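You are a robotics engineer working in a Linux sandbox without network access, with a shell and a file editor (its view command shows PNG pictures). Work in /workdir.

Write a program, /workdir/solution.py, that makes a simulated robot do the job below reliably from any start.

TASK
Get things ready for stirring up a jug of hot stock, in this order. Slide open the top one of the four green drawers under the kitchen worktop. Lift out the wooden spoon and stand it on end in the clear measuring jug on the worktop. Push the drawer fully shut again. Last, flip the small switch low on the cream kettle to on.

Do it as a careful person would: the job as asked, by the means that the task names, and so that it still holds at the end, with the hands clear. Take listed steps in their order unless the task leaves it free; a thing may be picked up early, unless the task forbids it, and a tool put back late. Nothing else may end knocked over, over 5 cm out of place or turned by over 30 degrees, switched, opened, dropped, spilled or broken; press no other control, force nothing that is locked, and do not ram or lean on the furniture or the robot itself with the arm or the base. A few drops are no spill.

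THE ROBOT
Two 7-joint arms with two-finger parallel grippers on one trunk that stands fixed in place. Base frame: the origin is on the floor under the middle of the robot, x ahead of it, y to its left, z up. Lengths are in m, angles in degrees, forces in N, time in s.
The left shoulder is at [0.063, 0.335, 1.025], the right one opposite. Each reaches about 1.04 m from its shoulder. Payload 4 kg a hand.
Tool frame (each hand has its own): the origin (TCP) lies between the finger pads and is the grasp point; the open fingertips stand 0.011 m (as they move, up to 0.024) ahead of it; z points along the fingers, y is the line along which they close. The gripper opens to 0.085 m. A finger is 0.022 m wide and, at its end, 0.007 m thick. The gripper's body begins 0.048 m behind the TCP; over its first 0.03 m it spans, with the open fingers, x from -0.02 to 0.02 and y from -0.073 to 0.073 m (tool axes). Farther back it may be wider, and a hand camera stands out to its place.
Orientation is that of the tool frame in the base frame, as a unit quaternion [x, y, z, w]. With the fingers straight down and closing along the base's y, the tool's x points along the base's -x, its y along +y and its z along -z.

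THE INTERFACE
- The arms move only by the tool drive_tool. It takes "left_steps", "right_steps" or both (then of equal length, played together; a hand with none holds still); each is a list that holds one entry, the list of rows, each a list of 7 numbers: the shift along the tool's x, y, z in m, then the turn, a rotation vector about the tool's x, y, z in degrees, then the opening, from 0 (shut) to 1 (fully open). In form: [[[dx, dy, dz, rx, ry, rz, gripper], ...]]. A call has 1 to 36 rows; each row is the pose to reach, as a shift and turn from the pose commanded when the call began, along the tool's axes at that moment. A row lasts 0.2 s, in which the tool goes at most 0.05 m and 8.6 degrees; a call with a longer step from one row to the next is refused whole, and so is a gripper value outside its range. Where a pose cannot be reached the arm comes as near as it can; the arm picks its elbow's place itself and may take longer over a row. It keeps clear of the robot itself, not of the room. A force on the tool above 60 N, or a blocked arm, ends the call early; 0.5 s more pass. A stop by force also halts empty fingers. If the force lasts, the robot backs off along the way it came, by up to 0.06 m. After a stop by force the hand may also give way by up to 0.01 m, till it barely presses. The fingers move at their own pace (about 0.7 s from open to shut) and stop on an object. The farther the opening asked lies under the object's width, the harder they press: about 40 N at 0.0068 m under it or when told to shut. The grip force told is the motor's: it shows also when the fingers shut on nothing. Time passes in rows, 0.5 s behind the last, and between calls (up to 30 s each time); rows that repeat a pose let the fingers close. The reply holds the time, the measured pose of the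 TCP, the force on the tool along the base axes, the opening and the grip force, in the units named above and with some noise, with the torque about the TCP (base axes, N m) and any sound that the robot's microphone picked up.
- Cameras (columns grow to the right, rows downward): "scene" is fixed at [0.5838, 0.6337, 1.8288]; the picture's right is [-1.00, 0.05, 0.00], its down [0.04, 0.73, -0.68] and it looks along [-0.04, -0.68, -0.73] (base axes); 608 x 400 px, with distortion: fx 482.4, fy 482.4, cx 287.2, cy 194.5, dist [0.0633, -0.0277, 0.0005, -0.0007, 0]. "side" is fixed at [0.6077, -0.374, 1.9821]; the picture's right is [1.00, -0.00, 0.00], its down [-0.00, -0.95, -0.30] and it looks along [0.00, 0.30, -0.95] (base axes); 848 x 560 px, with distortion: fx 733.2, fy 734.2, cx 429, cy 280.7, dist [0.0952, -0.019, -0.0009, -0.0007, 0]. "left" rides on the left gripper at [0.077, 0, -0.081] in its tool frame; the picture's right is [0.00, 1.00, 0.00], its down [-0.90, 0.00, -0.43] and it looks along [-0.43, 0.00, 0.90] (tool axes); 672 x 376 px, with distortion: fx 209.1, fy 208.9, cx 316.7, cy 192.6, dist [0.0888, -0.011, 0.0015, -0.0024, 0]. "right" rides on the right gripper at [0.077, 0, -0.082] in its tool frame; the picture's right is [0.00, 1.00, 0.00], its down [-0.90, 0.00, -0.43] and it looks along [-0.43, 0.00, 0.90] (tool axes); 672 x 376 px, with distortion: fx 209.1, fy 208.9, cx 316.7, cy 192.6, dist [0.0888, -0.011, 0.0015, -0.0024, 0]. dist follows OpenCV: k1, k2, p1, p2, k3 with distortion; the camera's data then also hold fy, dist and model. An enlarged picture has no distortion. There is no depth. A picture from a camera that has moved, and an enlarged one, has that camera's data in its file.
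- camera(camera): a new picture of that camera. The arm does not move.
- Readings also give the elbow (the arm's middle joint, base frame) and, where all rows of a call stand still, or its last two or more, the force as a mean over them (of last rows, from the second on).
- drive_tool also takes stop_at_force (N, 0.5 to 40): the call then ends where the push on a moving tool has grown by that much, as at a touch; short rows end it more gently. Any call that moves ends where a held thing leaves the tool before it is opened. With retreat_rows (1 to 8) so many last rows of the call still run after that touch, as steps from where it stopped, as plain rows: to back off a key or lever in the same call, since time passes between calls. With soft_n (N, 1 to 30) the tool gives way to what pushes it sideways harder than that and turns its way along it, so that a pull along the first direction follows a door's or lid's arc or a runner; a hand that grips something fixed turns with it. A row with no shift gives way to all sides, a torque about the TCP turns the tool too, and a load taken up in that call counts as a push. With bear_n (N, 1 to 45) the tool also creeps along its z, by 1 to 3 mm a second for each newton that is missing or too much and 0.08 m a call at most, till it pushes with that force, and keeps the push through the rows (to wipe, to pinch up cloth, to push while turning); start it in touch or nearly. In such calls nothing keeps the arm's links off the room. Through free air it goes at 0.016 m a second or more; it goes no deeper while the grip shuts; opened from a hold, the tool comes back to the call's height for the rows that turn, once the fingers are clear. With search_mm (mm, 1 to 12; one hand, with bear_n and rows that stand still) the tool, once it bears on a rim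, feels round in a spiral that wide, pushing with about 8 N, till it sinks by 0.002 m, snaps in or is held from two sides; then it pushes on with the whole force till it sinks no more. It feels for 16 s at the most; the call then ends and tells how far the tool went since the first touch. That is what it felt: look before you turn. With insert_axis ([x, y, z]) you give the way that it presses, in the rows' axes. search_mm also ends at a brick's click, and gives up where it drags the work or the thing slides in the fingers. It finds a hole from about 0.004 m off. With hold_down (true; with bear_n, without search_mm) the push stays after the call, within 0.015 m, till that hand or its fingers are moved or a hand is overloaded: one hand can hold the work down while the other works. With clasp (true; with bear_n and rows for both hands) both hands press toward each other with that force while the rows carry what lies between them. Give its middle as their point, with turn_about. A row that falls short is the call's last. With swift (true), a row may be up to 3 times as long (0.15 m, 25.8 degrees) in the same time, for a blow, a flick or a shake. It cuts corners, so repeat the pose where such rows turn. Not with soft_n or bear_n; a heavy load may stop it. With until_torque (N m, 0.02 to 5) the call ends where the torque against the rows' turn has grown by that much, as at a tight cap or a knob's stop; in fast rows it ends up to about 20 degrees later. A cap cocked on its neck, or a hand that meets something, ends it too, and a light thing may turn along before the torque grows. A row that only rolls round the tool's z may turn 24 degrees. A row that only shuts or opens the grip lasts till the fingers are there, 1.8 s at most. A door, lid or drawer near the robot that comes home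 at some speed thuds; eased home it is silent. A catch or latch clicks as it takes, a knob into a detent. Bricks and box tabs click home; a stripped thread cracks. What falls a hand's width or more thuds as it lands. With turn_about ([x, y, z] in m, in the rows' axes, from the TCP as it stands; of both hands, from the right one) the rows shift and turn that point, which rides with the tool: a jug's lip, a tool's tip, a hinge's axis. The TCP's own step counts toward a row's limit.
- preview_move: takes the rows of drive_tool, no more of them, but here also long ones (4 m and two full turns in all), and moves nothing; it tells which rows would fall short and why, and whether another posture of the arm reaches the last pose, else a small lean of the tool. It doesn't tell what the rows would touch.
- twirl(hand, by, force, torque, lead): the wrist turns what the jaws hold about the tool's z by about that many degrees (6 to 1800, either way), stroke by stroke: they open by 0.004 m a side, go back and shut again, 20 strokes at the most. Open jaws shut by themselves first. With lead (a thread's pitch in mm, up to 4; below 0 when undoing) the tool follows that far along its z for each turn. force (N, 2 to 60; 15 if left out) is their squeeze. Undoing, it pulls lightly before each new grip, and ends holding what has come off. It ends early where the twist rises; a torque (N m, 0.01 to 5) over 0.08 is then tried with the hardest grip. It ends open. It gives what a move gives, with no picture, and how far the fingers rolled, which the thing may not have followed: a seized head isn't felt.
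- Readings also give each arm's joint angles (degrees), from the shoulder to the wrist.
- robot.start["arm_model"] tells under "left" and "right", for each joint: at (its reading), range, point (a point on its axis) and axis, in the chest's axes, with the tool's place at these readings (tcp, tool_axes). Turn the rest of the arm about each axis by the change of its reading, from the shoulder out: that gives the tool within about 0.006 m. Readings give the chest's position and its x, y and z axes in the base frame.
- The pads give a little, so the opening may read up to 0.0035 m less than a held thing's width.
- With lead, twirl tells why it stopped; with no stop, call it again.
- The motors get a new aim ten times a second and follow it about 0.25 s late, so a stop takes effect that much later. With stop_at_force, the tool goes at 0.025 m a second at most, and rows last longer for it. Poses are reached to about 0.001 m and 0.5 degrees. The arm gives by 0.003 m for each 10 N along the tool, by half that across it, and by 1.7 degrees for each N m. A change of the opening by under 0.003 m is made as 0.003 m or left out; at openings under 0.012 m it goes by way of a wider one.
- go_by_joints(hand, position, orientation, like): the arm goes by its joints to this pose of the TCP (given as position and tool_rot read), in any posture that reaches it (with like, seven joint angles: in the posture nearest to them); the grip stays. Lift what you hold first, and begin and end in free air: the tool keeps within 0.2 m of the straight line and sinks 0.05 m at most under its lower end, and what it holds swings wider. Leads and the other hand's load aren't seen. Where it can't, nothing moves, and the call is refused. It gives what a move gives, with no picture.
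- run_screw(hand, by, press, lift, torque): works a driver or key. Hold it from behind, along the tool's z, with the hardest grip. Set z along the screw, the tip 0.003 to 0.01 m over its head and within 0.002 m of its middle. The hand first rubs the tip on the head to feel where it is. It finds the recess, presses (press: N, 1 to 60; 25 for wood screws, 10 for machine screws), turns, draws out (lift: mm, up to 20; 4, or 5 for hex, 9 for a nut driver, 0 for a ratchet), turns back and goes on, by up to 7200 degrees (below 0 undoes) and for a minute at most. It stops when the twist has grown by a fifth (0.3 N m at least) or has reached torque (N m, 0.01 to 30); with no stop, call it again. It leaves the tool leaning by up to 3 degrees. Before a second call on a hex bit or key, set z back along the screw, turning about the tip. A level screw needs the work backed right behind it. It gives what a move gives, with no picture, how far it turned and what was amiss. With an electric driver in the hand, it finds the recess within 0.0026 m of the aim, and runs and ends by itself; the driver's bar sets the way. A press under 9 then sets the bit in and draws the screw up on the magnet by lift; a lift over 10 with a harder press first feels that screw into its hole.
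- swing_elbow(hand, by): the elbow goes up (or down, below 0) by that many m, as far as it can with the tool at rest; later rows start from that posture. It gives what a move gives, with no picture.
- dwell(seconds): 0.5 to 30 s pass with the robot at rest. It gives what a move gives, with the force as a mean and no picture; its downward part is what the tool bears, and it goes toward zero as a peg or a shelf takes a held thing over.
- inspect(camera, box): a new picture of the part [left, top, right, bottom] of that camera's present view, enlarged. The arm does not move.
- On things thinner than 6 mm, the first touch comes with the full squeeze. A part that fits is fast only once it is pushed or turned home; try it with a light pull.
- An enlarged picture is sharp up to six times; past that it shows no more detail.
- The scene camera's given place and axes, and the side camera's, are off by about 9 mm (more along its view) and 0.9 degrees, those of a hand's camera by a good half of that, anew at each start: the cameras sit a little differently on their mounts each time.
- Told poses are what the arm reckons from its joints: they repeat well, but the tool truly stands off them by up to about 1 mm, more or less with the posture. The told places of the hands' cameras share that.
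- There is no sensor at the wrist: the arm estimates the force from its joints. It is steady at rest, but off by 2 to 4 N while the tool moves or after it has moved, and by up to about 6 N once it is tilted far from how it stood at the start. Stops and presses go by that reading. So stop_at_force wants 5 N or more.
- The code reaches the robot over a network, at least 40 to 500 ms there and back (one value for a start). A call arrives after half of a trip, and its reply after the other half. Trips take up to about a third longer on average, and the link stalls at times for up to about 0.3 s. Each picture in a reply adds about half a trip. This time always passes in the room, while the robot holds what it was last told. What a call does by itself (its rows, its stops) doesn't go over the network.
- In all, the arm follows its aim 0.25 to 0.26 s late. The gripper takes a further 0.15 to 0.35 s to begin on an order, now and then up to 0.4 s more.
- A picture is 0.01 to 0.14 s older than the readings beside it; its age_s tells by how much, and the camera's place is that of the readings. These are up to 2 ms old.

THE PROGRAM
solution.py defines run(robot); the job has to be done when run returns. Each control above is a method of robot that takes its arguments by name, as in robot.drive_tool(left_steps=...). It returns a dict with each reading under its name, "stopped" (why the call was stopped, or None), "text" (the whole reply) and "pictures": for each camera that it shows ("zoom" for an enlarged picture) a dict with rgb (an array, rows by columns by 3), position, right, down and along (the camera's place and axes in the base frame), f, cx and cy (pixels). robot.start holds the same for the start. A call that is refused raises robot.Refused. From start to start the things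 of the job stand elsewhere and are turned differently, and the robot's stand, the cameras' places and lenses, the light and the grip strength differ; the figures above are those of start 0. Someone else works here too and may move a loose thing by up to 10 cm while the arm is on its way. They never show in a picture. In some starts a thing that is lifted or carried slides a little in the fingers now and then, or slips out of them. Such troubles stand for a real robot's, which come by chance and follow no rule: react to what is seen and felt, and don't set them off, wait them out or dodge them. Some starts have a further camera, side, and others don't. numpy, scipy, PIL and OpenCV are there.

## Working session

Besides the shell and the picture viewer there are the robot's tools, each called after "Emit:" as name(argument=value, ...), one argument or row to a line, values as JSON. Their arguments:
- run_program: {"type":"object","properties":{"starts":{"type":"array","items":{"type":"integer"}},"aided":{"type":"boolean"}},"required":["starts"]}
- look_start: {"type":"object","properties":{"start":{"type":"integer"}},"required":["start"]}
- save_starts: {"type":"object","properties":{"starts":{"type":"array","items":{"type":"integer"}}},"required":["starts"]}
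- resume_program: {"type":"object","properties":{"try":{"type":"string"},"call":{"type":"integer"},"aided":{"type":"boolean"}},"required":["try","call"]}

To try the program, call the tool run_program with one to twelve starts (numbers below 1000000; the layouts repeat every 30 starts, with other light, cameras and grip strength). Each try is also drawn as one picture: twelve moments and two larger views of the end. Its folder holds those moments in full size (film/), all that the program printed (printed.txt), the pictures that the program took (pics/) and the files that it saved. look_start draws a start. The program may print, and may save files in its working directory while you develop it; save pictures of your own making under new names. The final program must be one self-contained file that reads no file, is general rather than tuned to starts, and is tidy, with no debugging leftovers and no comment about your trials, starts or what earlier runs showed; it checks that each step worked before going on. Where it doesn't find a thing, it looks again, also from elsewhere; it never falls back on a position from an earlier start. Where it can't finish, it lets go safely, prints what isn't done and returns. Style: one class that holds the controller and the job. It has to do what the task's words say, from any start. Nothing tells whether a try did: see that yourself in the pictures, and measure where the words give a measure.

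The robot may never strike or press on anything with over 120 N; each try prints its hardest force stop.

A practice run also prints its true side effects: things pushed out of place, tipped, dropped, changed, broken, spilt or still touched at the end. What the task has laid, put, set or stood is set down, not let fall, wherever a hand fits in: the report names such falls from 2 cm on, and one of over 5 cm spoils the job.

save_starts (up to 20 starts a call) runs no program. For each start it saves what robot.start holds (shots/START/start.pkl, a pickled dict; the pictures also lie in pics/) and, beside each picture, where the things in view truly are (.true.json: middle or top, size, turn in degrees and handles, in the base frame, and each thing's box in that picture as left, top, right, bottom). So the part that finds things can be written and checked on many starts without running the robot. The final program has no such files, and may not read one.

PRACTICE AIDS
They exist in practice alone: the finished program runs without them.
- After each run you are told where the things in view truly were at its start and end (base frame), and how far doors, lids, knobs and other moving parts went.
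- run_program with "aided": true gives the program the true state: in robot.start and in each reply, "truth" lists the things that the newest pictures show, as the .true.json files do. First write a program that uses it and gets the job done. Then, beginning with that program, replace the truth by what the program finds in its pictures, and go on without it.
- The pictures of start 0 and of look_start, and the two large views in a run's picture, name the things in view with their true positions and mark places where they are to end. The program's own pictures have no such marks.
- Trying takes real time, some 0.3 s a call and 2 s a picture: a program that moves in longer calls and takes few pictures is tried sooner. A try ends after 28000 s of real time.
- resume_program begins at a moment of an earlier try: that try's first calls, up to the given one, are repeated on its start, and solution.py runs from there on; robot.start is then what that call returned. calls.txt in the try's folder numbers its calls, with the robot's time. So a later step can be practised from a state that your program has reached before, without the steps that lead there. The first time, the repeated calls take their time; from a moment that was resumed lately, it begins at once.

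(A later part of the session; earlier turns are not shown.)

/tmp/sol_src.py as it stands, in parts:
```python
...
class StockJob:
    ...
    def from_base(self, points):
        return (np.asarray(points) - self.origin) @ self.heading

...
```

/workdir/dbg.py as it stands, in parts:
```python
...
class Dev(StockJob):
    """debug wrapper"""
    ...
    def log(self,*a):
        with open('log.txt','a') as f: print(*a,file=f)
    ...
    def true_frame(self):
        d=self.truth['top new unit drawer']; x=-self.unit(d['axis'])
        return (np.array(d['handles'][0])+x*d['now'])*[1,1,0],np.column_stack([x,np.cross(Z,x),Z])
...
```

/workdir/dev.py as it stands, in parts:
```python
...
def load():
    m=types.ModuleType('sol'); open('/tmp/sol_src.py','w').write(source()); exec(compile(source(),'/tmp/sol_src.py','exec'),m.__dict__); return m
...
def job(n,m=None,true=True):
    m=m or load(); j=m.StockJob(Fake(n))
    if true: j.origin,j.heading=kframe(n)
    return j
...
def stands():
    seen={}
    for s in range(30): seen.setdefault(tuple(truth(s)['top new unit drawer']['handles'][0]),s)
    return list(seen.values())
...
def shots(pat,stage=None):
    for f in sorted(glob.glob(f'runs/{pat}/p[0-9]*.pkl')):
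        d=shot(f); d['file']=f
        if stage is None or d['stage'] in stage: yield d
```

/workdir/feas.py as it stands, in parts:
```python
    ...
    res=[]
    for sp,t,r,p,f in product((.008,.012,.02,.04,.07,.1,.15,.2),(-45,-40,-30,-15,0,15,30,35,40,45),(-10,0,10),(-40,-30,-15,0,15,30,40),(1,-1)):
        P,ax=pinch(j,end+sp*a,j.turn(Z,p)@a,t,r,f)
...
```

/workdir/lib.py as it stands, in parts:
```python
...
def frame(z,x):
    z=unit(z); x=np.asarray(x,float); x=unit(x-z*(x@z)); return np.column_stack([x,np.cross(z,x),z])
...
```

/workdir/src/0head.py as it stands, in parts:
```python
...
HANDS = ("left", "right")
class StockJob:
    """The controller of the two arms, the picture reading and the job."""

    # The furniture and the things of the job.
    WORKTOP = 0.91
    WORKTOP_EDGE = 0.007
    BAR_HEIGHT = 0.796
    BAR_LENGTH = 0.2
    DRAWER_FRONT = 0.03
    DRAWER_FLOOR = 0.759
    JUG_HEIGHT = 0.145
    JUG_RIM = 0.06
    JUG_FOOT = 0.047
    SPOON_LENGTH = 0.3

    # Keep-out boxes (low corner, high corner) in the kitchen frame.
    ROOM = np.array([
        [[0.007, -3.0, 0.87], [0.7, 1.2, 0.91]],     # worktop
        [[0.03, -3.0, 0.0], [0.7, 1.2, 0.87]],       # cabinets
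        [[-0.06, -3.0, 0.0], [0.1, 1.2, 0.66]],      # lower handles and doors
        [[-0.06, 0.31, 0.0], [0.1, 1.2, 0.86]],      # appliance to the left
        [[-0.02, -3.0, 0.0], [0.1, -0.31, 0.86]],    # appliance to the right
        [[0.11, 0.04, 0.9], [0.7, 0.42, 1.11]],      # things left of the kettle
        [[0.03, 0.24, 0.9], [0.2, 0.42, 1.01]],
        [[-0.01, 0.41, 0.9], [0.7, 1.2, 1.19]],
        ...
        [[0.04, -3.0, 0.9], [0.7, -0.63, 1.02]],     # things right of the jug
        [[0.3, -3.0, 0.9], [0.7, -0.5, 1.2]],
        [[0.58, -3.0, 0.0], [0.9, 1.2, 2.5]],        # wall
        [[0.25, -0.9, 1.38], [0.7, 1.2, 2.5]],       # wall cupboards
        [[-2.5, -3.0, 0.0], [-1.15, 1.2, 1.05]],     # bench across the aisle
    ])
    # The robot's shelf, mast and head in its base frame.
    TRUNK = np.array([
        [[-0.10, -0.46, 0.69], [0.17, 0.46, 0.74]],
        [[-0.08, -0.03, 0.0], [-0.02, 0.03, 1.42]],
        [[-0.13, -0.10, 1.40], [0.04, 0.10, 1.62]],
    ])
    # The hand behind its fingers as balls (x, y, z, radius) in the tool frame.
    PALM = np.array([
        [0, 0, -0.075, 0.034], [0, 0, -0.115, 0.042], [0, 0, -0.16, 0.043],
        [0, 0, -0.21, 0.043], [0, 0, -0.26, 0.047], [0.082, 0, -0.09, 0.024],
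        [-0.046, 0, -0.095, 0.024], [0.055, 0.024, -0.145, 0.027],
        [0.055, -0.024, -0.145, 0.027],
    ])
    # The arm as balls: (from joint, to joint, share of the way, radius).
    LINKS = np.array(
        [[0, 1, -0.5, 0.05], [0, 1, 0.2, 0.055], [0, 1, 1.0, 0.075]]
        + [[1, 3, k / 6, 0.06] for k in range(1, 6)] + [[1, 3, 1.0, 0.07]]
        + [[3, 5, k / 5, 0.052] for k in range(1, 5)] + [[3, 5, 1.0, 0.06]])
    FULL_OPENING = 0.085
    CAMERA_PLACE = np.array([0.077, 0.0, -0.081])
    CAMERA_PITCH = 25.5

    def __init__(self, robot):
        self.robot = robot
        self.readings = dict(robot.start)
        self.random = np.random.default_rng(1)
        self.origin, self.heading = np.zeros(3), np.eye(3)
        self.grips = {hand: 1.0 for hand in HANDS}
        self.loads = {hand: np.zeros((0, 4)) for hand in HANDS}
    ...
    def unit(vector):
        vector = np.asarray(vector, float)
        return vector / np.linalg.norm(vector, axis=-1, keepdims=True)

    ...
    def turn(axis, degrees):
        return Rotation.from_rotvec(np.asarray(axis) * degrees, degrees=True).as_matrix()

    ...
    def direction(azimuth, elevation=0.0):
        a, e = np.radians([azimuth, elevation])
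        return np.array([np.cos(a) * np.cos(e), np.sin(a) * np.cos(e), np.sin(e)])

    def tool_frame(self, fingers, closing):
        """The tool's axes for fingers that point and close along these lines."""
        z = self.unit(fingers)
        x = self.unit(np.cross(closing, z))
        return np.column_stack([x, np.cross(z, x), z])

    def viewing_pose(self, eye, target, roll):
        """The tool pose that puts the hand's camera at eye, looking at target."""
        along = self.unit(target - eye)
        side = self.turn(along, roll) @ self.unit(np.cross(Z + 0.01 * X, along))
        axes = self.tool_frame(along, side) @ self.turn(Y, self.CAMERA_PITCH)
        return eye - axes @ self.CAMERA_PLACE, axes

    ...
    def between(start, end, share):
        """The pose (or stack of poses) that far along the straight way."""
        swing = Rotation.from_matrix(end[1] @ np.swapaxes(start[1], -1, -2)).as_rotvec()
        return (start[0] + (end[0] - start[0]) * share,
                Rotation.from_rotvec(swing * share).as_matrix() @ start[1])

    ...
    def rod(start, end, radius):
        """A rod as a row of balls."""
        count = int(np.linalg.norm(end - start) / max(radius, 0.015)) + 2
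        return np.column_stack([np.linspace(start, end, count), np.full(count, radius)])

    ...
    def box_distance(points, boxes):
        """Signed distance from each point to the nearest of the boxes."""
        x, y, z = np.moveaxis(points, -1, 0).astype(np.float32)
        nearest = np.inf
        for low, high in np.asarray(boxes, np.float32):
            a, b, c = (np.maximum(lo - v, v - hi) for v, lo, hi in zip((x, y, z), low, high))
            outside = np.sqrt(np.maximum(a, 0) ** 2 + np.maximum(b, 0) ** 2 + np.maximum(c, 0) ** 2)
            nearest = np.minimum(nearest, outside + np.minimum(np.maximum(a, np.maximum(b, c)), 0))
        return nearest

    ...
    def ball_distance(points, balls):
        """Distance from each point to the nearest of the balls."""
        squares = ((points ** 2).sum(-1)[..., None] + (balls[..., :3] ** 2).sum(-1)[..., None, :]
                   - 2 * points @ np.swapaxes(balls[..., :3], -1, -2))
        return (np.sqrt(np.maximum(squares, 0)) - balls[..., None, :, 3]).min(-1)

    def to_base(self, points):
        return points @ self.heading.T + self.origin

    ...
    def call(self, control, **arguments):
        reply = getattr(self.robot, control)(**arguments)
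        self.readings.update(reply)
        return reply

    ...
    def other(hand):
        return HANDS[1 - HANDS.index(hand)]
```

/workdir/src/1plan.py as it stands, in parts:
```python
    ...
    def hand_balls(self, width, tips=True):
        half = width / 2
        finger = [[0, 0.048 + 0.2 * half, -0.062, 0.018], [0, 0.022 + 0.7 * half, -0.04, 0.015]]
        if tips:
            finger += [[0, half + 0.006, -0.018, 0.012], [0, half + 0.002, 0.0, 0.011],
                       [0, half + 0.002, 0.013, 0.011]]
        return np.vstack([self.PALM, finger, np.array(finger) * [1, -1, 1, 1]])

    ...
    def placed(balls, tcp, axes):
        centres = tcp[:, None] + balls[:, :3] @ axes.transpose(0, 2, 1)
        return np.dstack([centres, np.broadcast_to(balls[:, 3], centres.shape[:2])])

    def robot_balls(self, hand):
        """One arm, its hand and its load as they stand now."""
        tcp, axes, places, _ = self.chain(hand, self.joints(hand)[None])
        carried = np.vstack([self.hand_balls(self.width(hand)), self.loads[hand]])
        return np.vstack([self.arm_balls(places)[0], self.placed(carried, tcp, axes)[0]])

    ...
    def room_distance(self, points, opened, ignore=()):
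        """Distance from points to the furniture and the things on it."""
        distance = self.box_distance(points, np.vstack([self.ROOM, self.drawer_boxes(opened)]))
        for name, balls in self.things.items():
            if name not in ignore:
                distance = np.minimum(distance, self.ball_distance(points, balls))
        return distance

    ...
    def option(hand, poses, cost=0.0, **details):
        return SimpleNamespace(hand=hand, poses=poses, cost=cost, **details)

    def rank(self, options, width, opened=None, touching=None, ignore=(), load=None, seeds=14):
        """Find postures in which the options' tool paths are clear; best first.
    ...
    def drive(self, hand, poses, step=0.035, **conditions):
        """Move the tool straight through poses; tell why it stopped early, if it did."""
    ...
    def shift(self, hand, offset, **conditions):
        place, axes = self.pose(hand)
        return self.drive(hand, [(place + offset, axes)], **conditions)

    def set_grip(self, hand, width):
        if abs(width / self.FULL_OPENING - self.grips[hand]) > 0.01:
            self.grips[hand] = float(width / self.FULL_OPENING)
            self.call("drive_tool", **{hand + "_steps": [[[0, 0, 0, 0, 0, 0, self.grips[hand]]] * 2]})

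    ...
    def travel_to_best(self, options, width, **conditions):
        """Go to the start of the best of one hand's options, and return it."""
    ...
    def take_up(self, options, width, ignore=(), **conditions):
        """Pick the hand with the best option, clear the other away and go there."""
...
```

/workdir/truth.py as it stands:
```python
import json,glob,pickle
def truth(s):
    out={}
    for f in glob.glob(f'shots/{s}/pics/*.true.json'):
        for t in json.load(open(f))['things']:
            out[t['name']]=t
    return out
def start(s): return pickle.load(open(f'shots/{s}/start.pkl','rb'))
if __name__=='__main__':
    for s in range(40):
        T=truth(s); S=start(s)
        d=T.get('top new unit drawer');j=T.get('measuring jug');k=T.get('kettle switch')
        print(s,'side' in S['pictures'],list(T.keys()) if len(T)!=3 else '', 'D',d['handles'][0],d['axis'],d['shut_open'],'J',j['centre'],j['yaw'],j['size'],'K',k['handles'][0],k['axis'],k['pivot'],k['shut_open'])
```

View /workdir/v/a.png

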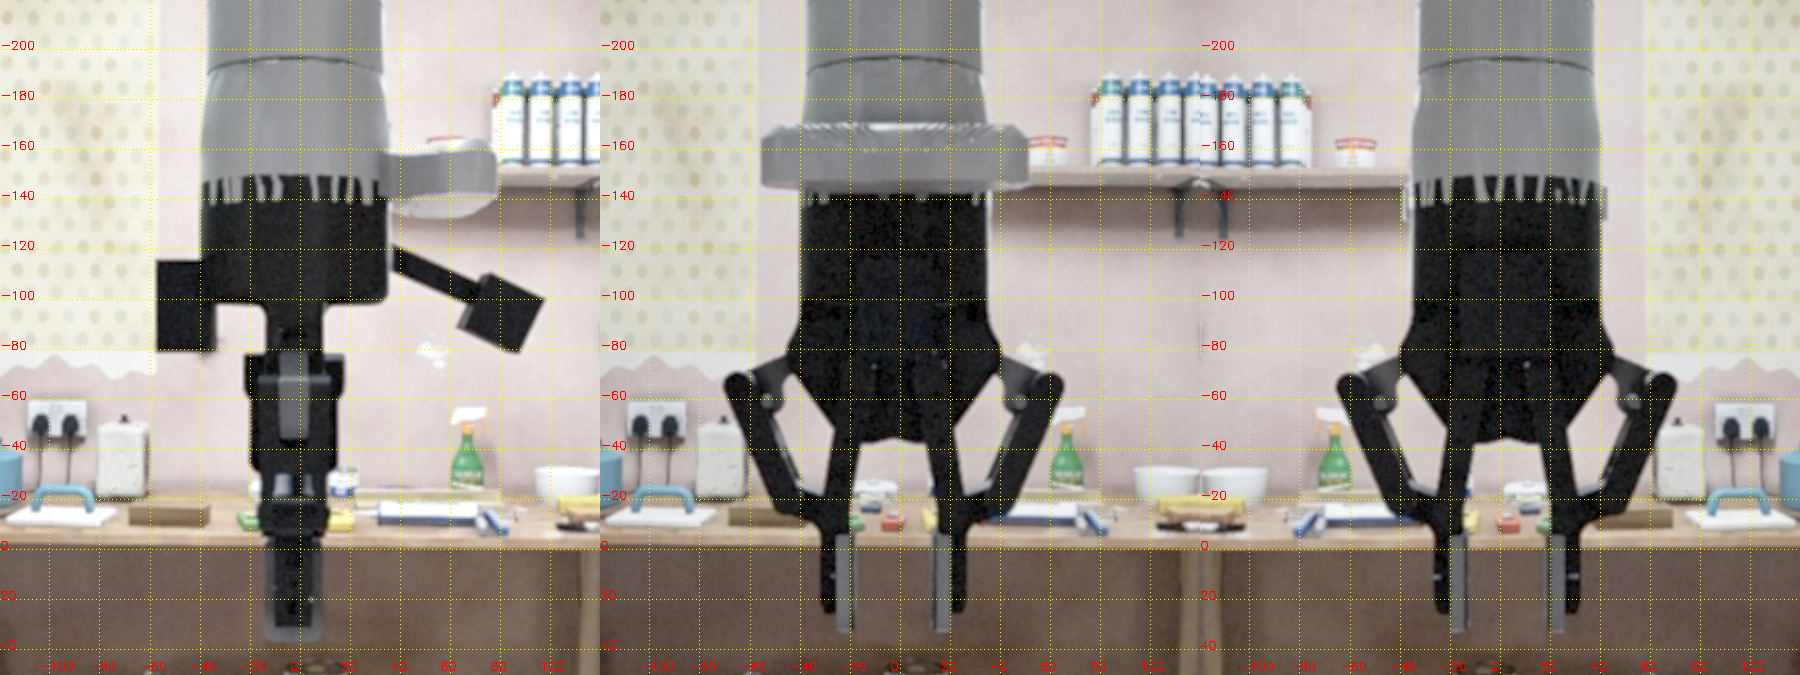

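```bash
cd /workdir && python3 - <<'EOF'
s=open('src/0head.py').read()
a=s.index("    PALM = np.array([");b=s.index("    # The arm as balls")
s=s[:a]+'''    PALM = np.array([
        [0, 0.02, -0.075, 0.025], [0, -0.02, -0.075, 0.025], [0, 0, -0.125, 0.042],
        [0, 0, -0.165, 0.042], [0, 0, -0.21, 0.043], [0, 0, -0.26, 0.047],
        [0.083, 0, -0.1, 0.022], [-0.042, 0, -0.096, 0.018], [-0.042, 0, -0.112, 0.018],
        [0.06, 0.026, -0.155, 0.027], [0.06, -0.026, -0.155, 0.027],
    ])
'''+s[b:]
open('src/0head.py','w').write(s)
s=open('src/1plan.py').read()
a=s.index("        finger = [[0, 0.048");b=s.index("        return np.vstack([self.PALM, finger")
s=s[:a]+'''        finger = [[0, 0.052 + 0.2 * half, -0.072, 0.013], [0, 0.034 + 0.6 * half, -0.047, 0.013],
                  [0, half + 0.016, -0.026, 0.014]]
        if tips:
            finger += [[0, half + 0.005, -0.004, 0.012], [0, half + 0.003, 0.013, 0.011]]
'''+s[b:]
open('src/1plan.py','w').write(s)
EOF
sed -i 's/(-45,-40,-30,-15,0,15,30,35,40,45)/(-48,-40,-30,-15,0,15,30,35,42,48)/' feas.py
python3 feas.py | sed 's/np.float64//g;s/np.float32//g'
```

```text
2 end [-0.014  0.034  0.766] n>4mm 188 [((0.0296), 0.008, 35, 10, 40, 1, 16), ((0.0291), 0.012, 35, 10, 40, 1, 7), ((0.0283), 0.008, 35, 10, 30, 1, 11), ((0.0264), 0.012, 35, 10, 30, 1, 11)]
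5 end [0.007 0.185 0.766] n>4mm 6 [((0.0081), 0.02, 48, 10, 40, 1, 11), ((0.0071), 0.012, 42, 10, 40, 1, 12), ((0.0068), 0.02, 42, 10, 40, 1, 7), ((0.0057), 0.02, 42, 10, 30, 1, 12)]
9 end [0.204 0.097 0.766] n>4mm 47 [((0.0225), 0.2, -40, -10, 0, -1, 10), ((0.0221), 0.2, -40, 10, 30, -1, 9), ((0.0219), 0.2, -40, 0, 0, -1, 7), ((0.0213), 0.2, -40, 0, 15, -1, 7)]
18 end [0.221 0.025 0.766] n>4mm 18 [((0.0099), 0.2, -48, 10, 15, -1, 6), ((0.0099), 0.2, -48, 10, 0, -1, 6), ((0.0099), 0.2, -48, 10, -15, -1, 6), ((0.0099), 0.2, -48, -10, 15, -1, 6)]
20 end [-0.161  0.003  0.766] n>4mm 808 [((0.0377), 0.1, 15, 0, 30, 1, 13), ((0.0377), 0.07, 15, 0, 40, -1, 13), ((0.0377), 0.07, 15, 0, 30, -1, 13), ((0.0377), 0.04, -15, 0, 40, 1, 13)]
27 end [-0.041 -0.014  0.766] n>4mm 534 [((0.0354), 0.008, 30, 0, 15, 1, 13), ((0.0354), 0.008, 30, 0, -40, 1, 13), ((0.0347), 0.012, 30, 0, -30, 1, 7), ((0.0339), 0.02, 35, 0, 15, 1, 13)]
29 end [0.004 0.087 0.766] n>4mm 92 [((0.0215), 0.008, 42, -10, 30, 1, 7), ((0.0197), 0.008, 42, 10, 15, 1, 7), ((0.0197), 0.008, 42, 10, 0, 1, 13), ((0.0185), 0.008, 42, -10, 40, 1, 16)]
3 end [-0.209 -0.042  0.766] n>4mm 2404 [((0.0377), 0.2, 15, 0, 40, 1, 13), ((0.0377), 0.2, 15, 0, 40, -1, 13), ((0.0377), 0.2, 15, 0, 30, 1, 13), ((0.0377), 0.2, 15, 0, 30, -1, 13)]
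1 end [-0.085  0.155  0.766] n>4mm 1961 [((0.0377), 0.2, 15, 0, 40, 1, 13), ((0.0377), 0.15, 15, 0, 40, 1, 13), ((0.0377), 0.15, -15, 0, -40, -1, 13), ((0.0377), 0.1, 15, 0, 40, 1, 13)]
```

```bash
cd /workdir && python3 - <<'EOF'
from dev import *; from geo import *
for d in shots('008_start20',('inside',)):
    print([t for t in d['truth'] if 'spoon' in t['name']]); print({k:v for k,v in d['pic'].items() if k!='rgb'}, d['pic']['rgb'].shape)
S=start(0); print(S['arm_model']['left']['range']); print({k:v for k,v in S['pictures']['left'].items() if k!='rgb'})
for s in stands():
    j=job(s); print(s,j.from_base([0,0,0])[:2].round(2),round(-np.degrees(np.arctan2(j.heading[1,0],j.heading[0,0]))),[j.from_base(j.arms[h].points[1])[:2].round(2) for h in('left','right')])
EOF
tail -30 runs/008_start20/log.txt | cut -c1-200
```

```text
[{'name': 'wooden spoon', 'centre': [0.485, 0.172, 0.767], 'size': [0.299, 0.048, 0.016], 'yaw': 57.0, 'tilt': 0, 'foot_top_z': [0.759, 0.775], 'handles': [[0.452, 0.123, 0.766]]}, {'name': 'teaspoon', 'centre': [0.585, 0.19, 0.917], 'size': [0.14, 0.029, 0.014], 'yaw': 145.0, 'tilt': 0, 'foot_top_z': [0.91, 0.924], 'handles': [[0.601, 0.178, 0.917]]}]
{'position': array([ 0.3344, -0.0253,  1.1405]), 'right': array([0.64  , 0.6421, 0.422 ]), 'down': array([ 0.7079, -0.7063,  0.0014]), 'along': array([ 0.299 ,  0.2979, -0.9066]), 'f': 312.8, 'cx': 335.3, 'cy': 190.0, 'age_s': 0.041} (378, 672, 3)
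[[-175.0, 175.0], [-126.0, 126.0], [-175.0, 175.0], [2.0, 145.0], [-175.0, 175.0], [-117.0, 117.0], [-175.0, 175.0]]
{'position': array([0.2739, 0.1325, 1.327 ]), 'right': array([-2.1e-03,  1.0e+00,  9.0e-04]), 'down': array([0.9007, 0.0015, 0.4345]), 'along': array([ 0.4345,  0.0017, -0.9007]), 'f': 209.1, 'cx': 316.7, 'cy': 192.6, 'fy': 208.9, 'dist': array([ 0.0888, -0.011 ,  0.0015, -0.0024,  0.    ]), 'model': 'radial', 'age_s': 0.042}
0 [-0.73 -0.1 ] 0 [array([-0.67,  0.24]), array([-0.67, -0.43])]
1 [-0.58  0.35] -45 [array([-0.3 ,  0.55]), array([-0.77,  0.07])]
2 [-0.68  0.  ] 45 [array([-0.87,  0.28]), array([-0.41, -0.19])]
3 [-0.48 -0.04] 0 [array([-0.42,  0.29]), array([-0.42, -0.38])]
5 [-0.48  0.26] -45 [array([-0.2 ,  0.44]), array([-0.67, -0.03])]
6 [-0.78 -0.14] 0 [array([-0.72,  0.19]), array([-0.72, -0.48])]
7 [-0.68 -0.14] 0 [array([-0.62,  0.19]), array([-0.62, -0.48])]
9 [-0.63 -0.1 ] 45 [array([-0.82,  0.18]), array([-0.36, -0.29])]
10 [-0.63 -0.1 ] 0 [array([-0.57,  0.24]), array([-0.57, -0.43])]
11 [-0.68  0.  ] 0 [array([-0.62,  0.34]), array([-0.62, -0.33])]
14 [-0.68 -0.1 ] 0 [array([-0.62,  0.24]), array([-0.62, -0.43])]
15 [-0.68 -0.04] 0 [array([-0.62,  0.29]), array([-0.62, -0.38])]
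17 [-0.83 -0.2 ] 0 [array([-0.77,  0.14]), array([-0.77, -0.53])]
19 [-0.68 -0.24] 0 [array([-0.62,  0.09]), array([-0.62, -0.58])]
23 [-0.73  0.  ] 0 [array([-0.67,  0.34]), array([-0.67, -0.33])]
24 [-0.58 -0.55] 45 [array([-0.77, -0.26]), array([-0.3 , -0.73])]
25 [-0.63 -0.2 ] 0 [array([-0.57,  0.14]), array([-0.57, -0.53])]
26 [-0.58 -0.14] 0 [array([-0.52,  0.19]), array([-0.52, -0.48])]
27 [-0.68 -0.05] 45 [array([-0.87,  0.23]), array([-0.41, -0.24])]
29 [-0.53  0.21] -45 [array([-0.25,  0.4 ]), array([-0.72, -0.08])]
  #1 t=2.9 go_by l p=[-0.399  0.397  1.209] F=[-0.1 -1.7  0.4] w=0.0853 q=[40, -35, -23, 95, -26, 106, 124] 4.0   
  #2 t=5.3 go_by l p=[-0.458  0.594  0.933] F=[-1.6 -0.3 -0.9] w=0.0853 q=[36, -69, -58, 121, -54, 103, 100] 2.0   
  #3 t=7.3 go_by l p=[-0.428  0.632  1.032] F=[-0.1 -1.4 -1.5] w=0.0853 q=[49, -43, -72, 102, -35, 100, 107] 1.0   
  #4 t=9.4 go_by l p=[-0.452  0.659  1.15 ] F=[-1.1  0.8 -1.3] w=0.0853 q=[62, -15, -90, 84, -15, 96, 111] 1.0   
  #5 t=13.2 go_by r p=[-0.05  -0.245  1.223] F=[-1.4  1.6  0.5] w=0.0853 q=[9, 26, 7, 65, -56, 68, 105] 4.0   
  #7 t=16.0 go_by r p=[-0.017 -0.204  1.181] F=[-1.7  1.1  1.2] w=0.0853 q=[30, 29, 17, 55, -32, 68, 73] 0.0   
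  #8 t=18.4 go_by r p=[ 0.021 -0.164  1.218] F=[-2.4  1.1  0. ] w=0.0853 q=[50, 32, 28, 45, -8, 68, 43] 1.0   
  #10 t=21.6 go_by r p=[-0.082 -0.232  0.982] F=[-1.3  0.4  0.5] w=0.0853 q=[34, 38, 25, 68, -26, 66, 6] 2.0   
  #11 t=24.3 go_by r p=[-0.219 -0.219  0.838] F=[-0.1  0.4 -0.3] w=0.0853 q=[17, 44, 19, 90, -41, 65, -31] 1.0   
  #12 t=27.5 go_by r p=[-0.22  -0.155  0.823] F=[-1.1  0.3  0.3] w=0.0853 q=[10, 51, 19, 107, -73, 73, -77] 1.0   
  #14 t=29.8 drive r p=[-0.22  -0.155  0.823] F=[-1.3  0.3  0.2] w=0.0403 q=[10, 51, 19, 107, -73, 73, -77]    
  #15 t=32.2 go_by r p=[-0.059 -0.052  0.812] F=[-1.3  1.8  0.2] w=0.0403 q=[9, 68, -7, 102, -103, 70, -108] 0.0   
(15, 0, 40, 0, 1) 0.34908977854922973
  #17 t=36.3 drive r p=[0.    0.    0.796] F=[-2.3  1.3  1.7] w=0.0403 q=[16, 72, -11, 94, -108, 64, -110]  {'stop_at_force': 10}  
  #18 t=37.9 drive r p=[-0.     0.     0.796] F=[-2.8  1.1  1.7] w=0.0117 q=[16, 72, -11, 94, -108, 64, -110]    
  #19 t=41.7 drive r p=[-0.22   0.     0.796] F=[-2.5 -1.1 -0.9] w=0.0117 q=[3, 73, -4, 130, -104, 79, -77]    
  #20 t=46.4 drive r p=[-0.27   0.     0.796] F=[-1.4  0.4  0.8] w=0.0117 q=[-2, 76, 0, 135, -98, 82, -68]  {'stop_at_force': 10} stopped in row 20 (right hand): the force on the tool changed by as mu
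  #21 t=47.3 drive r p=[-0.267  0.     0.796] F=[-4.1 -0.4 -2. ] w=0.0117 q=[-1, 76, -1, 135, -99, 81, -69]    
  #22 t=49.9 drive r p=[-0.267  0.     0.795] F=[-1.7  1.3  2.7] w=0.0403 q=[-1, 76, 0, 134, -99, 81, -69]    
  #23 t=51.0 drive r p=[-0.296 -0.026  0.806] F=[-1.6  0.4  0.9] w=0.0403 q=[-6, 74, 4, 135, -91, 81, -70]    
  #24 t=53.1 drive r p=[-0.295 -0.025  0.805] F=[-1.6  0.7  1.2] w=0.0853 q=[-6, 74, 4, 135, -91, 81, -70]    
  #25 t=56.8 go_by r p=[-0.396  0.061  0.878] F=[-1.1  2.3  1.5] w=0.0853 q=[-5, 66, -1, 133, -60, 76, -19] 0.0   
  #26 t=61.6 go_by r p=[-0.331  0.001  0.879] F=[-0.3 -0.3  0.5] w=0.0853 q=[7, 39, -2, 119, -50, 66, 60] 2.0   
  #27 t=66.4 go_by r p=[-0.216 -0.034  1.044] F=[ 0.2  0.5 -1.2] w=0.0853 q=[20, 12, -2, 104, -39, 58, 139] 4.0   
  #29 t=71.2 go_by r p=[-0.139 -0.     0.934] F=[-1.1 -0.2  0.2] w=0.0853 q=[31, 23, -22, 111, 32, 21, 148] 2.0   
```

```bash
cd /workdir && cat > src/2see.py <<'EOF'

    # ------------------------------------------------------------ pictures

    def project(self, picture, points):
        """Pixel places (column, row) of points, and their depths."""
        axes = np.array([picture["right"], picture["down"], picture["along"]])
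        seen = (self.to_base(np.asarray(points, float)) - picture["position"]) @ axes.T
        depth = seen[..., 2]
        flat = seen[..., :2] / np.maximum(depth, 1e-3)[..., None]
        k1, k2 = picture.get("dist", (0, 0))[:2]
        square = np.minimum((flat ** 2).sum(-1, keepdims=True), 4)
        flat = flat * (1 + k1 * square + k2 * square ** 2)
        return flat * [picture["f"], picture.get("fy", picture["f"])] + [picture["cx"], picture["cy"]], depth

    def snap(self, hand, target, radius):
        """An enlarged picture of a ball of space from a hand's camera."""
        lens = self.robot.start["pictures"][hand]
        place, axes = self.pose(hand)
        seen = (target - place) @ axes - self.CAMERA_PLACE
        seen = self.turn(Y, self.CAMERA_PITCH) @ seen
        middle = lens["f"] * np.array([seen[1], -seen[0]]) / seen[2] + [lens["cx"], lens["cy"]]
        size = np.array(lens["rgb"].shape[1::-1])
        half = np.clip(lens["f"] * radius / seen[2], size[1] / 12, size[1] / 2) * size / size[1]
        middle = np.clip(middle, half, size - half)
        box = np.r_[middle - half, middle + half].round().astype(int).tolist()
        picture = self.call("inspect", camera=hand, box=box)["pictures"]["zoom"]
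        return dict(picture, robot=self.whole_robot(), drawer=self.drawer)

    def whole_robot(self):
        """Both arms and hands as balls in the base frame."""
        balls = np.vstack([self.robot_balls(hand, loaded=False) for hand in HANDS])
        return np.column_stack([self.to_base(balls[:, :3]), balls[:, 3]])

    def look(self, target, radius, distances, azimuths, elevations, hands=HANDS, ignore=()):
        """Take a hand's camera to a clear view of the target, and snap it.

        The first of the distances, azimuths and elevations are the best liked.
        """
        options = []
        for distance, azimuth, elevation in product(distances, azimuths, elevations):
            eye = target - distance * self.direction(azimuth, -elevation)
            sight = np.linspace(eye, target, 20)[:-4]
            if self.room_distance(sight, self.drawer, ignore).min() < 0.01:
                continue
            cost = (abs(distance / distances[0] - 1) * 4 + abs(azimuth - azimuths[0]) / 45
                    + abs(elevation - elevations[0]) / 15)
            for hand in hands:
                busy = len(hands) == 1 and self.robot_balls(self.other(hand), loaded=False)
                if busy is False or self.ball_distance(sight, busy).min() > 0.03:
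                    options += [self.option(hand, [self.viewing_pose(eye, target, roll)], cost)
                                for roll in range(0, 360, 45)]
        choose = self.take_up if len(hands) > 1 else self.travel_to_best
        choice = choose(options, self.FULL_OPENING)
        return choice and self.snap(choice.hand, target, radius)
EOF
cat > src/3job.py <<'EOF'

    # -------------------------------------------------------------- drawer

    def bar_pose(self, opened, pitch, yaw, flip):
        """The tool's pose on the drawer's handle."""
        closing = self.direction(0, 90 - pitch)
        fingers = self.turn(closing, yaw) @ self.direction(0, -pitch)
        return np.array([-opened, 0, self.BAR_HEIGHT]), self.tool_frame(fingers, flip * closing)

    @staticmethod
    def backed(pose, distance):
        return pose[0] - distance * pose[1][:, 2], pose[1]

    def drawer_room(self):
        """How far the drawer can come out before it nears the robot's shelf."""
        travels = np.arange(0, self.DRAWER_TRAVEL, 0.001)
        outline = np.linspace([0.048, -0.272, 0.72], [0.048, 0.272, 0.72], 110)
        gaps = self.box_distance(self.to_base(outline - travels[:, None, None] * X), self.TRUNK).min(1)
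        return travels[np.minimum.accumulate(gaps) > 0.004][-1]

    def grip_bar(self, goal):
        """Take hold of the handle so that it can be slid to goal; return the path."""
        widest = max(goal, self.drawer)
        order = 1 if goal > self.drawer else -1
        travels = np.array([0, 0, min(0.07, widest), widest, widest])[::order]
        if min(goal, self.drawer) > 0:
            travels = np.maximum(travels, min(goal, self.drawer))
        options = []
        for hand, pitch, steeper, yaw, swing, flip in product(
                HANDS, (15, 30), (0, 25), range(-40, 41, 20), (0, -20, 20), (1, -1)):
            if abs(yaw + swing) <= 50:
                _, inner, middle, outer, _ = np.sort(travels)
                near, far = self.bar_pose(inner, pitch, yaw, flip), self.bar_pose(
                    outer, pitch + steeper, yaw + swing, flip)
                poses = [self.backed(near, 0.07), near, self.bar_pose(middle, pitch, yaw, flip),
                         far, self.backed(far, 0.045)]
                options.append(self.option(hand, poses[::order], abs(yaw) / 40 + steeper / 25 + abs(swing) / 20))
        choice = self.take_up(options, 0.04, opened=travels, touching=1)
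        if choice:
            self.drive(choice.hand, choice.poses[1:2], stop_at_force=10)
            self.set_grip(choice.hand, 0)
        return choice

    def let_go_of_bar(self, hand):
        self.drawer = max(0.0, -self.pose(hand)[0][0])
        self.set_grip(hand, 0.04)
        self.drive(hand, [self.backed(self.pose(hand), 0.045)])

    def open_drawer(self):
        goal = self.drawer_room()
        while not (choice := self.grip_bar(goal)):
            goal -= 0.03
            if goal < 0.2:
                raise RuntimeError("no arm can pull the drawer open")
        hand = choice.hand
        near, far = choice.poses[2:4]
        self.drive(hand, [near, self.between(near, far, 0.92)], step=0.02)
        self.drive(hand, [far], step=0.005, stop_at_force=10)
        self.let_go_of_bar(hand)

    def shut_drawer(self):
        choice = self.grip_bar(0.0)
        if not choice:
            raise RuntimeError("no arm can push the drawer shut")
        hand = choice.hand
        near, home = choice.poses[2:4]
        self.drive(hand, [near, self.between(near, home, 0.7)], step=0.02)
        for force in (15, 30, 40):
            self.drive(hand, [(home[0] + 0.015 * X, home[1])], step=0.004, stop_at_force=force)
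            if self.pose(hand)[0][0] > -0.002:
                break
        self.let_go_of_bar(hand)

    # --------------------------------------------------------------- spoon

    def spoon_balls(self, end, along):
        handle = self.rod(end + 0.004 * along, end + 0.23 * along, 0.007)
        return np.vstack([handle, self.rod(end + 0.245 * along, end + 0.278 * along, 0.024)])

    def wall_gap(self, balls):
        """How far balls stay inside the front and side walls of the drawer."""
        gaps = np.minimum(balls[..., 0] - self.DRAWER_INSIDE + self.drawer,
                          self.DRAWER_SIDE - np.abs(balls[..., 1]))
        return (gaps - balls[..., 3]).min(-1)

    def pinches(self, spoon, places, tilts, rolls, twists):
        """Ways to pinch the lying spoon for which the hand has room.

        The place counts from the handle's end. The hand tilts toward that end
        and rolls about the spoon; a twisted pinch swings the spoon into line.
        """
        end, along = spoon
        found = []
        for place, tilt, roll, twist, flip in product(places, tilts, rolls, twists, (1, -1)):
            line = self.turn(Z, twist) @ along
            across, point = np.cross(Z, line), end + place * along
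            swing = self.turn(line, roll)
            axes = self.tool_frame(swing @ self.turn(across, -tilt) @ -Z, flip * swing @ across)
            held = 0.048 if place > 0.23 else 0.012
            width = held + 0.024 + 0.0002 * abs(twist)
            rise = 0.011 * abs(axes[2, 0]) + (held / 2 + 0.007) * abs(axes[2, 1])
            tip = point + line * 0.008 * tilt / 45
            tip[2] = end[2] - self.SPOON_RADIUS + rise
            pose = tip - self.FINGERTIP * axes[:, 2], axes
            balls = self.placed(self.hand_balls(width, False), pose[0][None], axes[None])[0]
            gap = (self.room_distance(balls[:, :3], self.drawer) - balls[:, 3]).min()
            tips = np.column_stack([tip + np.outer([-1, 1], across * width / 2), [0.012, 0.012]])
            swung = point - place * line, line
            if min(gap - 0.004, self.wall_gap(tips), self.wall_gap(self.spoon_balls(*swung)) + 0.003) > 0:
                cost = abs(roll) / 10 + abs(twist) / 20 + 100 * max(0, 0.015 - gap)
                found.append(SimpleNamespace(pose=pose, width=width, held=held, spoon=swung, cost=cost,
                                             place=place, tilt=tilt, flip=flip))
        return found

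    def standing_options(self, hand, held, jug):
        """Ways to stand the held spoon in the jug and lean it on the rim."""
        end, along = held
        tip = end + self.SPOON_LENGTH * along
        upright = self.tool_frame(-along, Y).T
        options = []
        for azimuth, lean in product(range(0, 360, 20), (-90, -50, -130)):
            axes = self.turn(Z, azimuth) @ upright
            toward = self.direction(lean)
            foot = jug - 0.018 * toward + self.JUG_FLOOR * Z
            tipping = self.turn(np.cross(Z, toward), 20)
            above = jug + (self.JUG_HEIGHT + 0.04) * Z - axes @ tip, axes
            down = foot - axes @ tip, axes
            pivot = foot + 0.02 * Z
            leant = pivot + tipping @ (down[0] - pivot), tipping @ axes
            options.append(self.option(hand, [above, down, leant, self.backed(leant, 0.07)],
                                       abs(lean + 90) / 60, pivot=pivot, tipping=tipping))
        return options

    @staticmethod
    def seen_from(pose, spoon):
        return (spoon[0] - pose[0]) @ pose[1], spoon[1] @ pose[1]

    def lifting_options(self, spoon):
        """Grips from which the spoon can be lifted out and stood in the jug."""
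        options, reachable = [], {}
        for pinch in self.pinches(spoon, (0.06, 0.08, 0.1, 0.12), (0, 15, 30), (0,), (0, -20, 20)):
            balls = self.spoon_balls(*pinch.spoon)
            slide = max(0, (balls[:, 0] + balls[:, 3]).max() - self.WORKTOP_EDGE + 0.02) * -X
            if self.wall_gap(balls + np.r_[slide, 0]) < 0.005:
                continue
            place, axes = pinch.pose
            poses = [self.backed(pinch.pose, 0.06), pinch.pose, (place + 0.01 * Z, axes),
                     (place + slide + 0.01 * Z, axes), (place + slide + 0.15 * Z, axes)]
            cost = pinch.cost + abs(pinch.place - 0.08) * 30 + abs(pinch.tilt - 15) / 30
            for hand in HANDS:
                kind = hand, pinch.tilt, pinch.flip
                if kind not in reachable:
                    held = self.seen_from(pinch.pose, pinch.spoon)
                    ways = self.rank(self.standing_options(hand, held, self.jug)[::3], 0.012,
                                     ignore=HANDS, seeds=8)
                    reachable[kind] = len({id(way.poses) for way in ways})
                if reachable[kind] > 1:
                    options.append(self.option(hand, poses, cost + 2 / reachable[kind], pinch=pinch))
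        return options

    def dragging_options(self, spoon):
        """Ways to draw the spoon toward the open middle of the drawer, crosswise."""
        middle = np.array([(self.DRAWER_INSIDE - self.drawer + self.WORKTOP_EDGE) / 2, 0, spoon[0][2]])

        def misplacement(end, along):
            ends = np.array([end, end + self.SPOON_LENGTH * along]) - middle
            return np.abs(ends[:, 0]).max() + 0.5 * abs(ends[:, 1].mean())

        pinches = self.pinches(spoon, (0.012, 0.02, 0.04, 0.08, 0.12, 0.16, 0.2, 0.263),
                               (0, 15, 30, 42, -15, -30, -42), (0, 10, -10), (0, 20, -20, 38, -38))
        for pinch in pinches:
            pinch.cost += abs(pinch.tilt) / 40 + 40 * max(0, 0.04 - pinch.place)
            pinch.cost += 1 + pinch.cost if pinch.held > 0.02 else 0
        options = []
        for pinch in sorted(pinches, key=lambda pinch: pinch.cost)[:40]:
            end, along = pinch.spoon
            place, axes = pinch.pose
            point = end + pinch.place * along
            crosswise = Y if along[1] > 0 else -Y
            angle = np.degrees(np.arctan2(np.cross(along, crosswise)[2], along @ crosswise))
            for draw, share in ((1, 1), (1, 0.6), (0.7, 0.6), (1, 0.3), (0.7, 0.3), (0.7, 0), (0.4, 0)):
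                swing = self.turn(Z, angle * share)
                line = swing @ along
                way = draw * (middle + (pinch.place - self.SPOON_LENGTH / 2) * crosswise - point)
                gain = misplacement(*spoon) - misplacement(point + way - pinch.place * line, line)
                stages = [(0, 0, 0.006), (0.4, 0, 0.006), (0.7, 0.5, 0.006), (1, 1, 0.006), (1, 1, 0.001)]
                poses, gaps = [], []
                for gone, turned, lift in stages:
                    swing, pivot = self.turn(Z, angle * share * turned), point + gone * way + lift * Z
                    poses.append((pivot + swing @ (place - point), swing @ axes))
                    gaps.append(self.wall_gap(self.spoon_balls(pivot + swing @ (end - point), swing @ along)))
                if gain > 0.02 and min(gaps[1:]) > 0.004:
                    poses = [self.backed(pinch.pose, 0.06), pinch.pose, *poses, self.backed(poses[-1], 0.06)]
                    options += [self.option(hand, poses, pinch.cost - 15 * gain, pinch=pinch) for hand in HANDS]
        return options

    def close_on_spoon(self, choice):
        """From the first pose of a choice, feel for the floor and pinch."""
        hand, pinch = choice.hand, choice.pinch
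        self.set_grip(hand, pinch.width)
        place, axes = pinch.pose
        self.drive(hand, [(place + 0.012 * Z, axes)], step=0.015)
        self.drive(hand, [(place - 0.006 * Z, axes)], step=0.003, stop_at_force=6)
        self.shift(hand, 0.003 * Z)
        self.set_grip(hand, 0)
        return abs(self.width(hand) - pinch.held) < 0.006

    def pick_up_spoon(self):
        """Get the spoon into a hand and clear of the drawer; return that hand."""
        for _ in range(8):
            spoon = self.find_spoon()
            choice = self.take_up(self.lifting_options(spoon), 0.04, touching=1)
            lifting = choice is not None
            choice = choice or self.take_up(self.dragging_options(spoon), 0.04, touching=1)
            if not choice:
                raise RuntimeError("the spoon is out of reach")
            hand = choice.hand
            if self.spoon_moved(hand, spoon):
                continue
            if self.close_on_spoon(choice):
                held = self.seen_from(self.pose(hand), choice.pinch.spoon)
                stopped = self.drive(hand, choice.poses[2:] if lifting else choice.poses[2:-1], step=0.015)
                if lifting and not stopped and self.width(hand) > 0.006:
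                    self.held = held
                    self.loads[hand] = self.spoon_balls(*held)
                    return hand
            self.set_grip(hand, choice.pinch.width)
            self.drive(hand, [self.backed(self.pose(hand), 0.06)])
        raise RuntimeError("the spoon would not stay in the fingers")

    def stand_spoon(self, hand):
        choice = self.travel_to_best(self.standing_options(hand, self.held, self.jug), 0.012, touching=1)
        if not choice:
            raise RuntimeError("the spoon can't be brought over the jug")
        self.watch(hand)
        above, down, leant, away = choice.poses
        self.drive(hand, [(down[0] + 0.03 * Z, down[1])], step=0.02)
        self.drive(hand, [(down[0] - 0.03 * Z, down[1])], step=0.004, stop_at_force=5)
        self.shift(hand, 0.002 * Z)
        rise = (self.pose(hand)[0][2] - down[0][2]) * Z
        self.drive(hand, [(leant[0] + rise, leant[1])], step=0.01)
        self.set_grip(hand, 0.06)
        self.loads[hand] = np.zeros((0, 4))
        self.drive(hand, [self.backed(self.pose(hand), 0.07)], step=0.015)
        top = choice.pivot + choice.tipping @ choice.tipping @ Z * 0.28
        leaning = self.unit(self.unit(top - choice.pivot) + choice.tipping @ Z)
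        self.things["spoon"] = self.rod(choice.pivot + 0.13 * leaning, choice.pivot + 0.28 * leaning, 0.03)

    # -------------------------------------------------------------- kettle

    def press_switch(self, paddle, outward):
        options = []
        for hand, azimuth, pitch, roll in product(HANDS, range(-90, 91, 15), (35, 50, 65, 80), range(0, 360, 90)):
            ahead = self.turn(Z, azimuth) @ -outward
            fingers = self.turn(np.cross(Z, ahead), pitch) @ ahead
            axes = self.tool_frame(fingers, self.turn(fingers, roll) @ np.cross(Z, ahead))
            lowest = self.FINGERTIP * Z - np.sign(axes[2].round(3)) * [0.011, 0.007, 0]
            touch = paddle - axes @ lowest
            poses = [self.backed((touch + 0.02 * Z, axes), 0.05), (touch + 0.02 * Z, axes),
                     (touch - 0.016 * Z, axes)]
            options.append(self.option(hand, poses, abs(azimuth) / 45 + abs(pitch - 60) / 30))
        choice = self.take_up(options, 0.0, touching=1)
        if not choice:
            raise RuntimeError("no arm can reach the kettle's switch")
        hand = choice.hand
        self.drive(hand, choice.poses[1:2], step=0.015)
        for force in (6, 12, 20, 30):
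            self.drive(hand, choice.poses[2:], step=0.003, stop_at_force=force)
            self.probe(hand)
        self.drive(hand, choice.poses[1::-1], step=0.015)
EOF
python3 - <<'EOF'
s=open('src/0head.py').read()
s=s.replace('''    DRAWER_FLOOR = 0.759
''','''    DRAWER_INSIDE = 0.064
    DRAWER_SIDE = 0.235
    DRAWER_FLOOR = 0.759
    DRAWER_TRAVEL = 0.45
''').replace('''    JUG_FOOT = 0.047
    SPOON_LENGTH = 0.3
''','''    JUG_FOOT = 0.047
    JUG_FLOOR = 0.005
    SPOON_LENGTH = 0.3
    SPOON_RADIUS = 0.006
''').replace('''    FULL_OPENING = 0.085
''','''    FULL_OPENING = 0.085
    FINGERTIP = 0.0235
''').replace("[[-0.10, -0.46, 0.69], [0.17, 0.46, 0.74]]","[[-0.10, -0.465, 0.69], [0.17, 0.465, 0.74]]")
s=s.replace('''        axes = self.tool_frame(along, side) @ self.turn(Y, self.CAMERA_PITCH)''','''        axes = self.tool_frame(along, side) @ self.turn(Y, self.CAMERA_PITCH / 2)''')
s=s.replace('''"""The tool pose that puts the hand's camera at eye, looking at target."""''','''"""The tool pose that shows the target from eye, well above the fingers."""''')
open('src/0head.py','w').write(s)
s=open('src/1plan.py').read()
s=s.replace('''    def robot_balls(self, hand):''','''    def robot_balls(self, hand, loaded=True):''').replace('''        carried = np.vstack([self.hand_balls(self.width(hand)), self.loads[hand]])
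        return np.vstack([self.arm_balls''','''        carried = np.vstack([self.hand_balls(self.width(hand)), self.loads[hand][:None if loaded else 0]])
        return np.vstack([self.arm_balls''')
open('src/1plan.py','w').write(s)
EOF
cat > e6.py <<'EOF'
    def tspoon(j):
        t=j.truth['wooden spoon']; c=j.from_base(t['centre']); h=j.from_base(t['handles'][0]); a=j.unit(c-h)
        return c,a,t
    def say(j,*a): j.log('>>',*a)
    def tell(j,tag):
        c,a,t=j.tspoon(); j.say(tag,'spoon',c.round(3),a.round(2),'tilt',t['tilt'],'jug',j.from_base(j.truth['measuring jug']['centre']).round(3),j.truth['measuring jug']['tilt'])
        for h in HANDS:
            if len(j.loads[h]):
                e,l=j.seen_from(j.pose(h),(c-.15*a,a)); j.say('   in hand',e.round(3),l.round(2),'believed',j.held[0].round(3),j.held[1].round(2))
    def find_spoon(j):
        j.stage='inside'; j.truth.pop('wooden spoon',None)
        j.look(np.array([.07-j.drawer/2,0,.78]),.27,(.45,.38,.52),(0,-40,40,-80,80),(62,72,52))
        if 'wooden spoon' not in j.truth or j.drawer<.3:
            j.stage='low'; j.look(np.array([.06,0,.77]),.22,(.38,.32,.45),(0,-20,20),(35,42))
        c,a,t=j.tspoon(); j.tell('found')
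        a=j.unit(a*[1,1,0]); e=c-.15*a; e[2]=j.DRAWER_FLOOR+.007
        return e,a
    def spoon_moved(j,h,spoon):
        j.stage='pregrasp'; p=j.pose(h); j.snap(h,p[0]+.08*p[1][:,2],.2); c,a,t=j.tspoon(); j.tell('pregrasp')
        return np.linalg.norm(c-spoon[0]-.15*spoon[1])>.008
    def tjug(j):
        t=j.truth['measuring jug']; c=j.from_base(t['centre']); h=j.from_base(t['handles'][0]); 
        j.jug=(c-.015*j.unit((h-c)*[1,1,0]))*[1,1,0]+.91*Z
        j.things['jug']=np.vstack([j.rod(j.jug+.05*Z,j.jug+.11*Z,.068),j.rod(h-.02*Z,h+.03*Z,.025)])
    def watch(j,h):
        j.tell('hover'); j.stage='hoverown'; p=j.pose(h); j.snap(h,j.jug+.1*Z,.3); j.tell('hover')
        j.stage='watch'; r=j.look(j.jug+.2*Z,.24,(.55,.7,.85),(0,-30,30,-60,60,-90,90),(30,20,42),hands=(j.other(h),),ignore=('jug',)); j.tell('watch %s'%bool(r))
    def probe(j,h):
        j.stage='pressing'; p=j.pose(h); j.snap(h,p[0]+.02*p[1][:,2],.05); j.say('switch',j.truth['kettle switch']['now'])
    def whole(j):
        j.origin,j.heading=j.true_frame(); t0=time.process_time()
        j.things['kettle']=j.rod(np.array([.252,-.128,.95]),np.array([.252,-.128,1.08]),.082)
        j.things['kettle handle']=j.rod(np.array([.285,-.225,.98]),np.array([.285,-.225,1.1]),.035); j.tjug()
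        j.stage='front'; j.look(np.array([0,0,.72]),.3,(.45,.38),(0,-20,20,-40,40),(25,35,15))
        j.stage='top1'; j.look(np.array([.15,-.22,.98]),.22,(.5,.42),(20,-10,50),(45,55,35),ignore=('jug',)); j.tjug()
        j.say('open'); j.open_drawer(); j.say('drawer',j.drawer)
        for k in range(3):
            h=j.pick_up_spoon(); j.stage='lifted'; p=j.pose(h); j.snap(h,p[0]+.02*p[1][:,2],.2); j.tell('lifted')
            j.stand_spoon(h); j.stage='stood'; j.snap(j.other(h),j.jug+.15*Z,.2); j.tell('stood')
            if j.tspoon()[2]['tilt']>40: break
        j.say('shut'); j.shut_drawer()
        pad=j.from_base(j.truth['kettle switch']['handles'][0]); out=j.unit((pad-j.from_base(j.truth['kettle switch']['pivot']))*[1,1,0])
        j.stage='switch'; j.look(pad,.12,(.3,.38),(0,-20,20,60,80),(35,45,25),ignore=('kettle',))
        j.press_switch(pad+.004*Z,out)
        j.stage='switched'; j.look(pad,.12,(.3,.38),(0,-20,20,60,80),(35,45,25),ignore=('kettle',))
        j.say('cpu',time.process_time()-t0)
def run(robot):
    try: Dev(robot).whole()
    except RuntimeError as e: print(e)
EOF
cat src/[0-9]*.py dbg.py e6.py > solution.py
cat > t2.py <<'EOF'
from dev import *
m=load(); X,Y,Z=np.eye(3)
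SP={0:(.229,.037,119,.45),2:(.337,-.095,-59,.2795),5:(.388,.091,-39,.27),9:(.308,.107,176,.26),18:(.335,.017,-177,.27),20:(.25,.034,12,.27),27:(.379,.017,12,.2795),29:(.41,.038,-19,.27),3:(.21,.088,60,.35),1:(.369,.005,-86,.45)}
for s,(x,y,yaw,d) in SP.items():
    j=job(s,m); j.drawer=d=j.drawer_room(); j.jug=np.array([.067,-.29,.91])
    j.things['kettle']=j.rod(np.array([.252,-.128,.95]),np.array([.252,-.128,1.08]),.082); j.things['jug']=j.rod(j.jug+.05*Z,j.jug+.11*Z,.068)
    a=j.direction(yaw); end=np.array([x-d,y,.766])-.15*a
    t=time.time(); o=j.lifting_options((end,a)); t1=time.time(); r=j.rank(o,.04,touching=1,ignore=m.HANDS); t2=time.time()
    print(s,round(d,3),'lift',len(o),len(r),round(t1-t,1),round(t2-t1,1),end=' ')
    if not r:
        o=j.dragging_options((end,a)); t3=time.time(); r=j.rank(o,.04,touching=1,ignore=m.HANDS); print('drag',len(o),len(r),round(t3-t2,1),round(time.time()-t3,1),end=' ')
    if r: c=r[0]; print(c.hand,c.pinch.place,c.pinch.tilt,c.pinch.flip,round(c.pinch.cost,2),(c.poses[-2][0]-c.poses[1][0]).round(2))
    else: print()
EOF
python3 t2.py
```

```text
0 0.449 lift 120 761 0.5 0.3 right 0.08 15 -1 0.0 [0.   0.   0.01]
2 0.274 lift 0 0 0.0 0.0 drag 430 263 1.0 0.3 left 0.02 42 -1 3.85 [-0.07  0.08  0.  ]
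5 0.265 lift 0 0 0.0 0.0 drag 10 0 0.9 0.0 
9 0.255 lift 0 0 0.0 0.0 drag 542 1033 1.0 0.9 right 0.263 -30 1 2.5 [-0.03  0.    0.  ]
18 0.265 lift 0 0 0.0 0.0 drag 512 1306 1.0 1.1 left 0.263 -15 -1 1.75 [-0.05 -0.13  0.  ]
20 0.265 lift 0 0 0.0 0.0 drag 390 1872 1.1 1.5 left 0.08 0 1 0.0 [-0.01 -0.09  0.  ]
27 0.275 lift 0 0 0.0 0.0 drag 556 198 1.1 0.4 right 0.012 15 1 3.04 [-0.07 -0.13  0.  ]
29 0.265 lift 0 0 0.0 0.0 drag 224 0 1.0 0.0 
3 0.353 lift 90 293 0.6 0.2 left 0.08 15 1 0.0 [0.   0.   0.01]
1 0.449 lift 72 434 0.3 0.2 right 0.08 15 1 0.0 [0.   0.   0.01]
```

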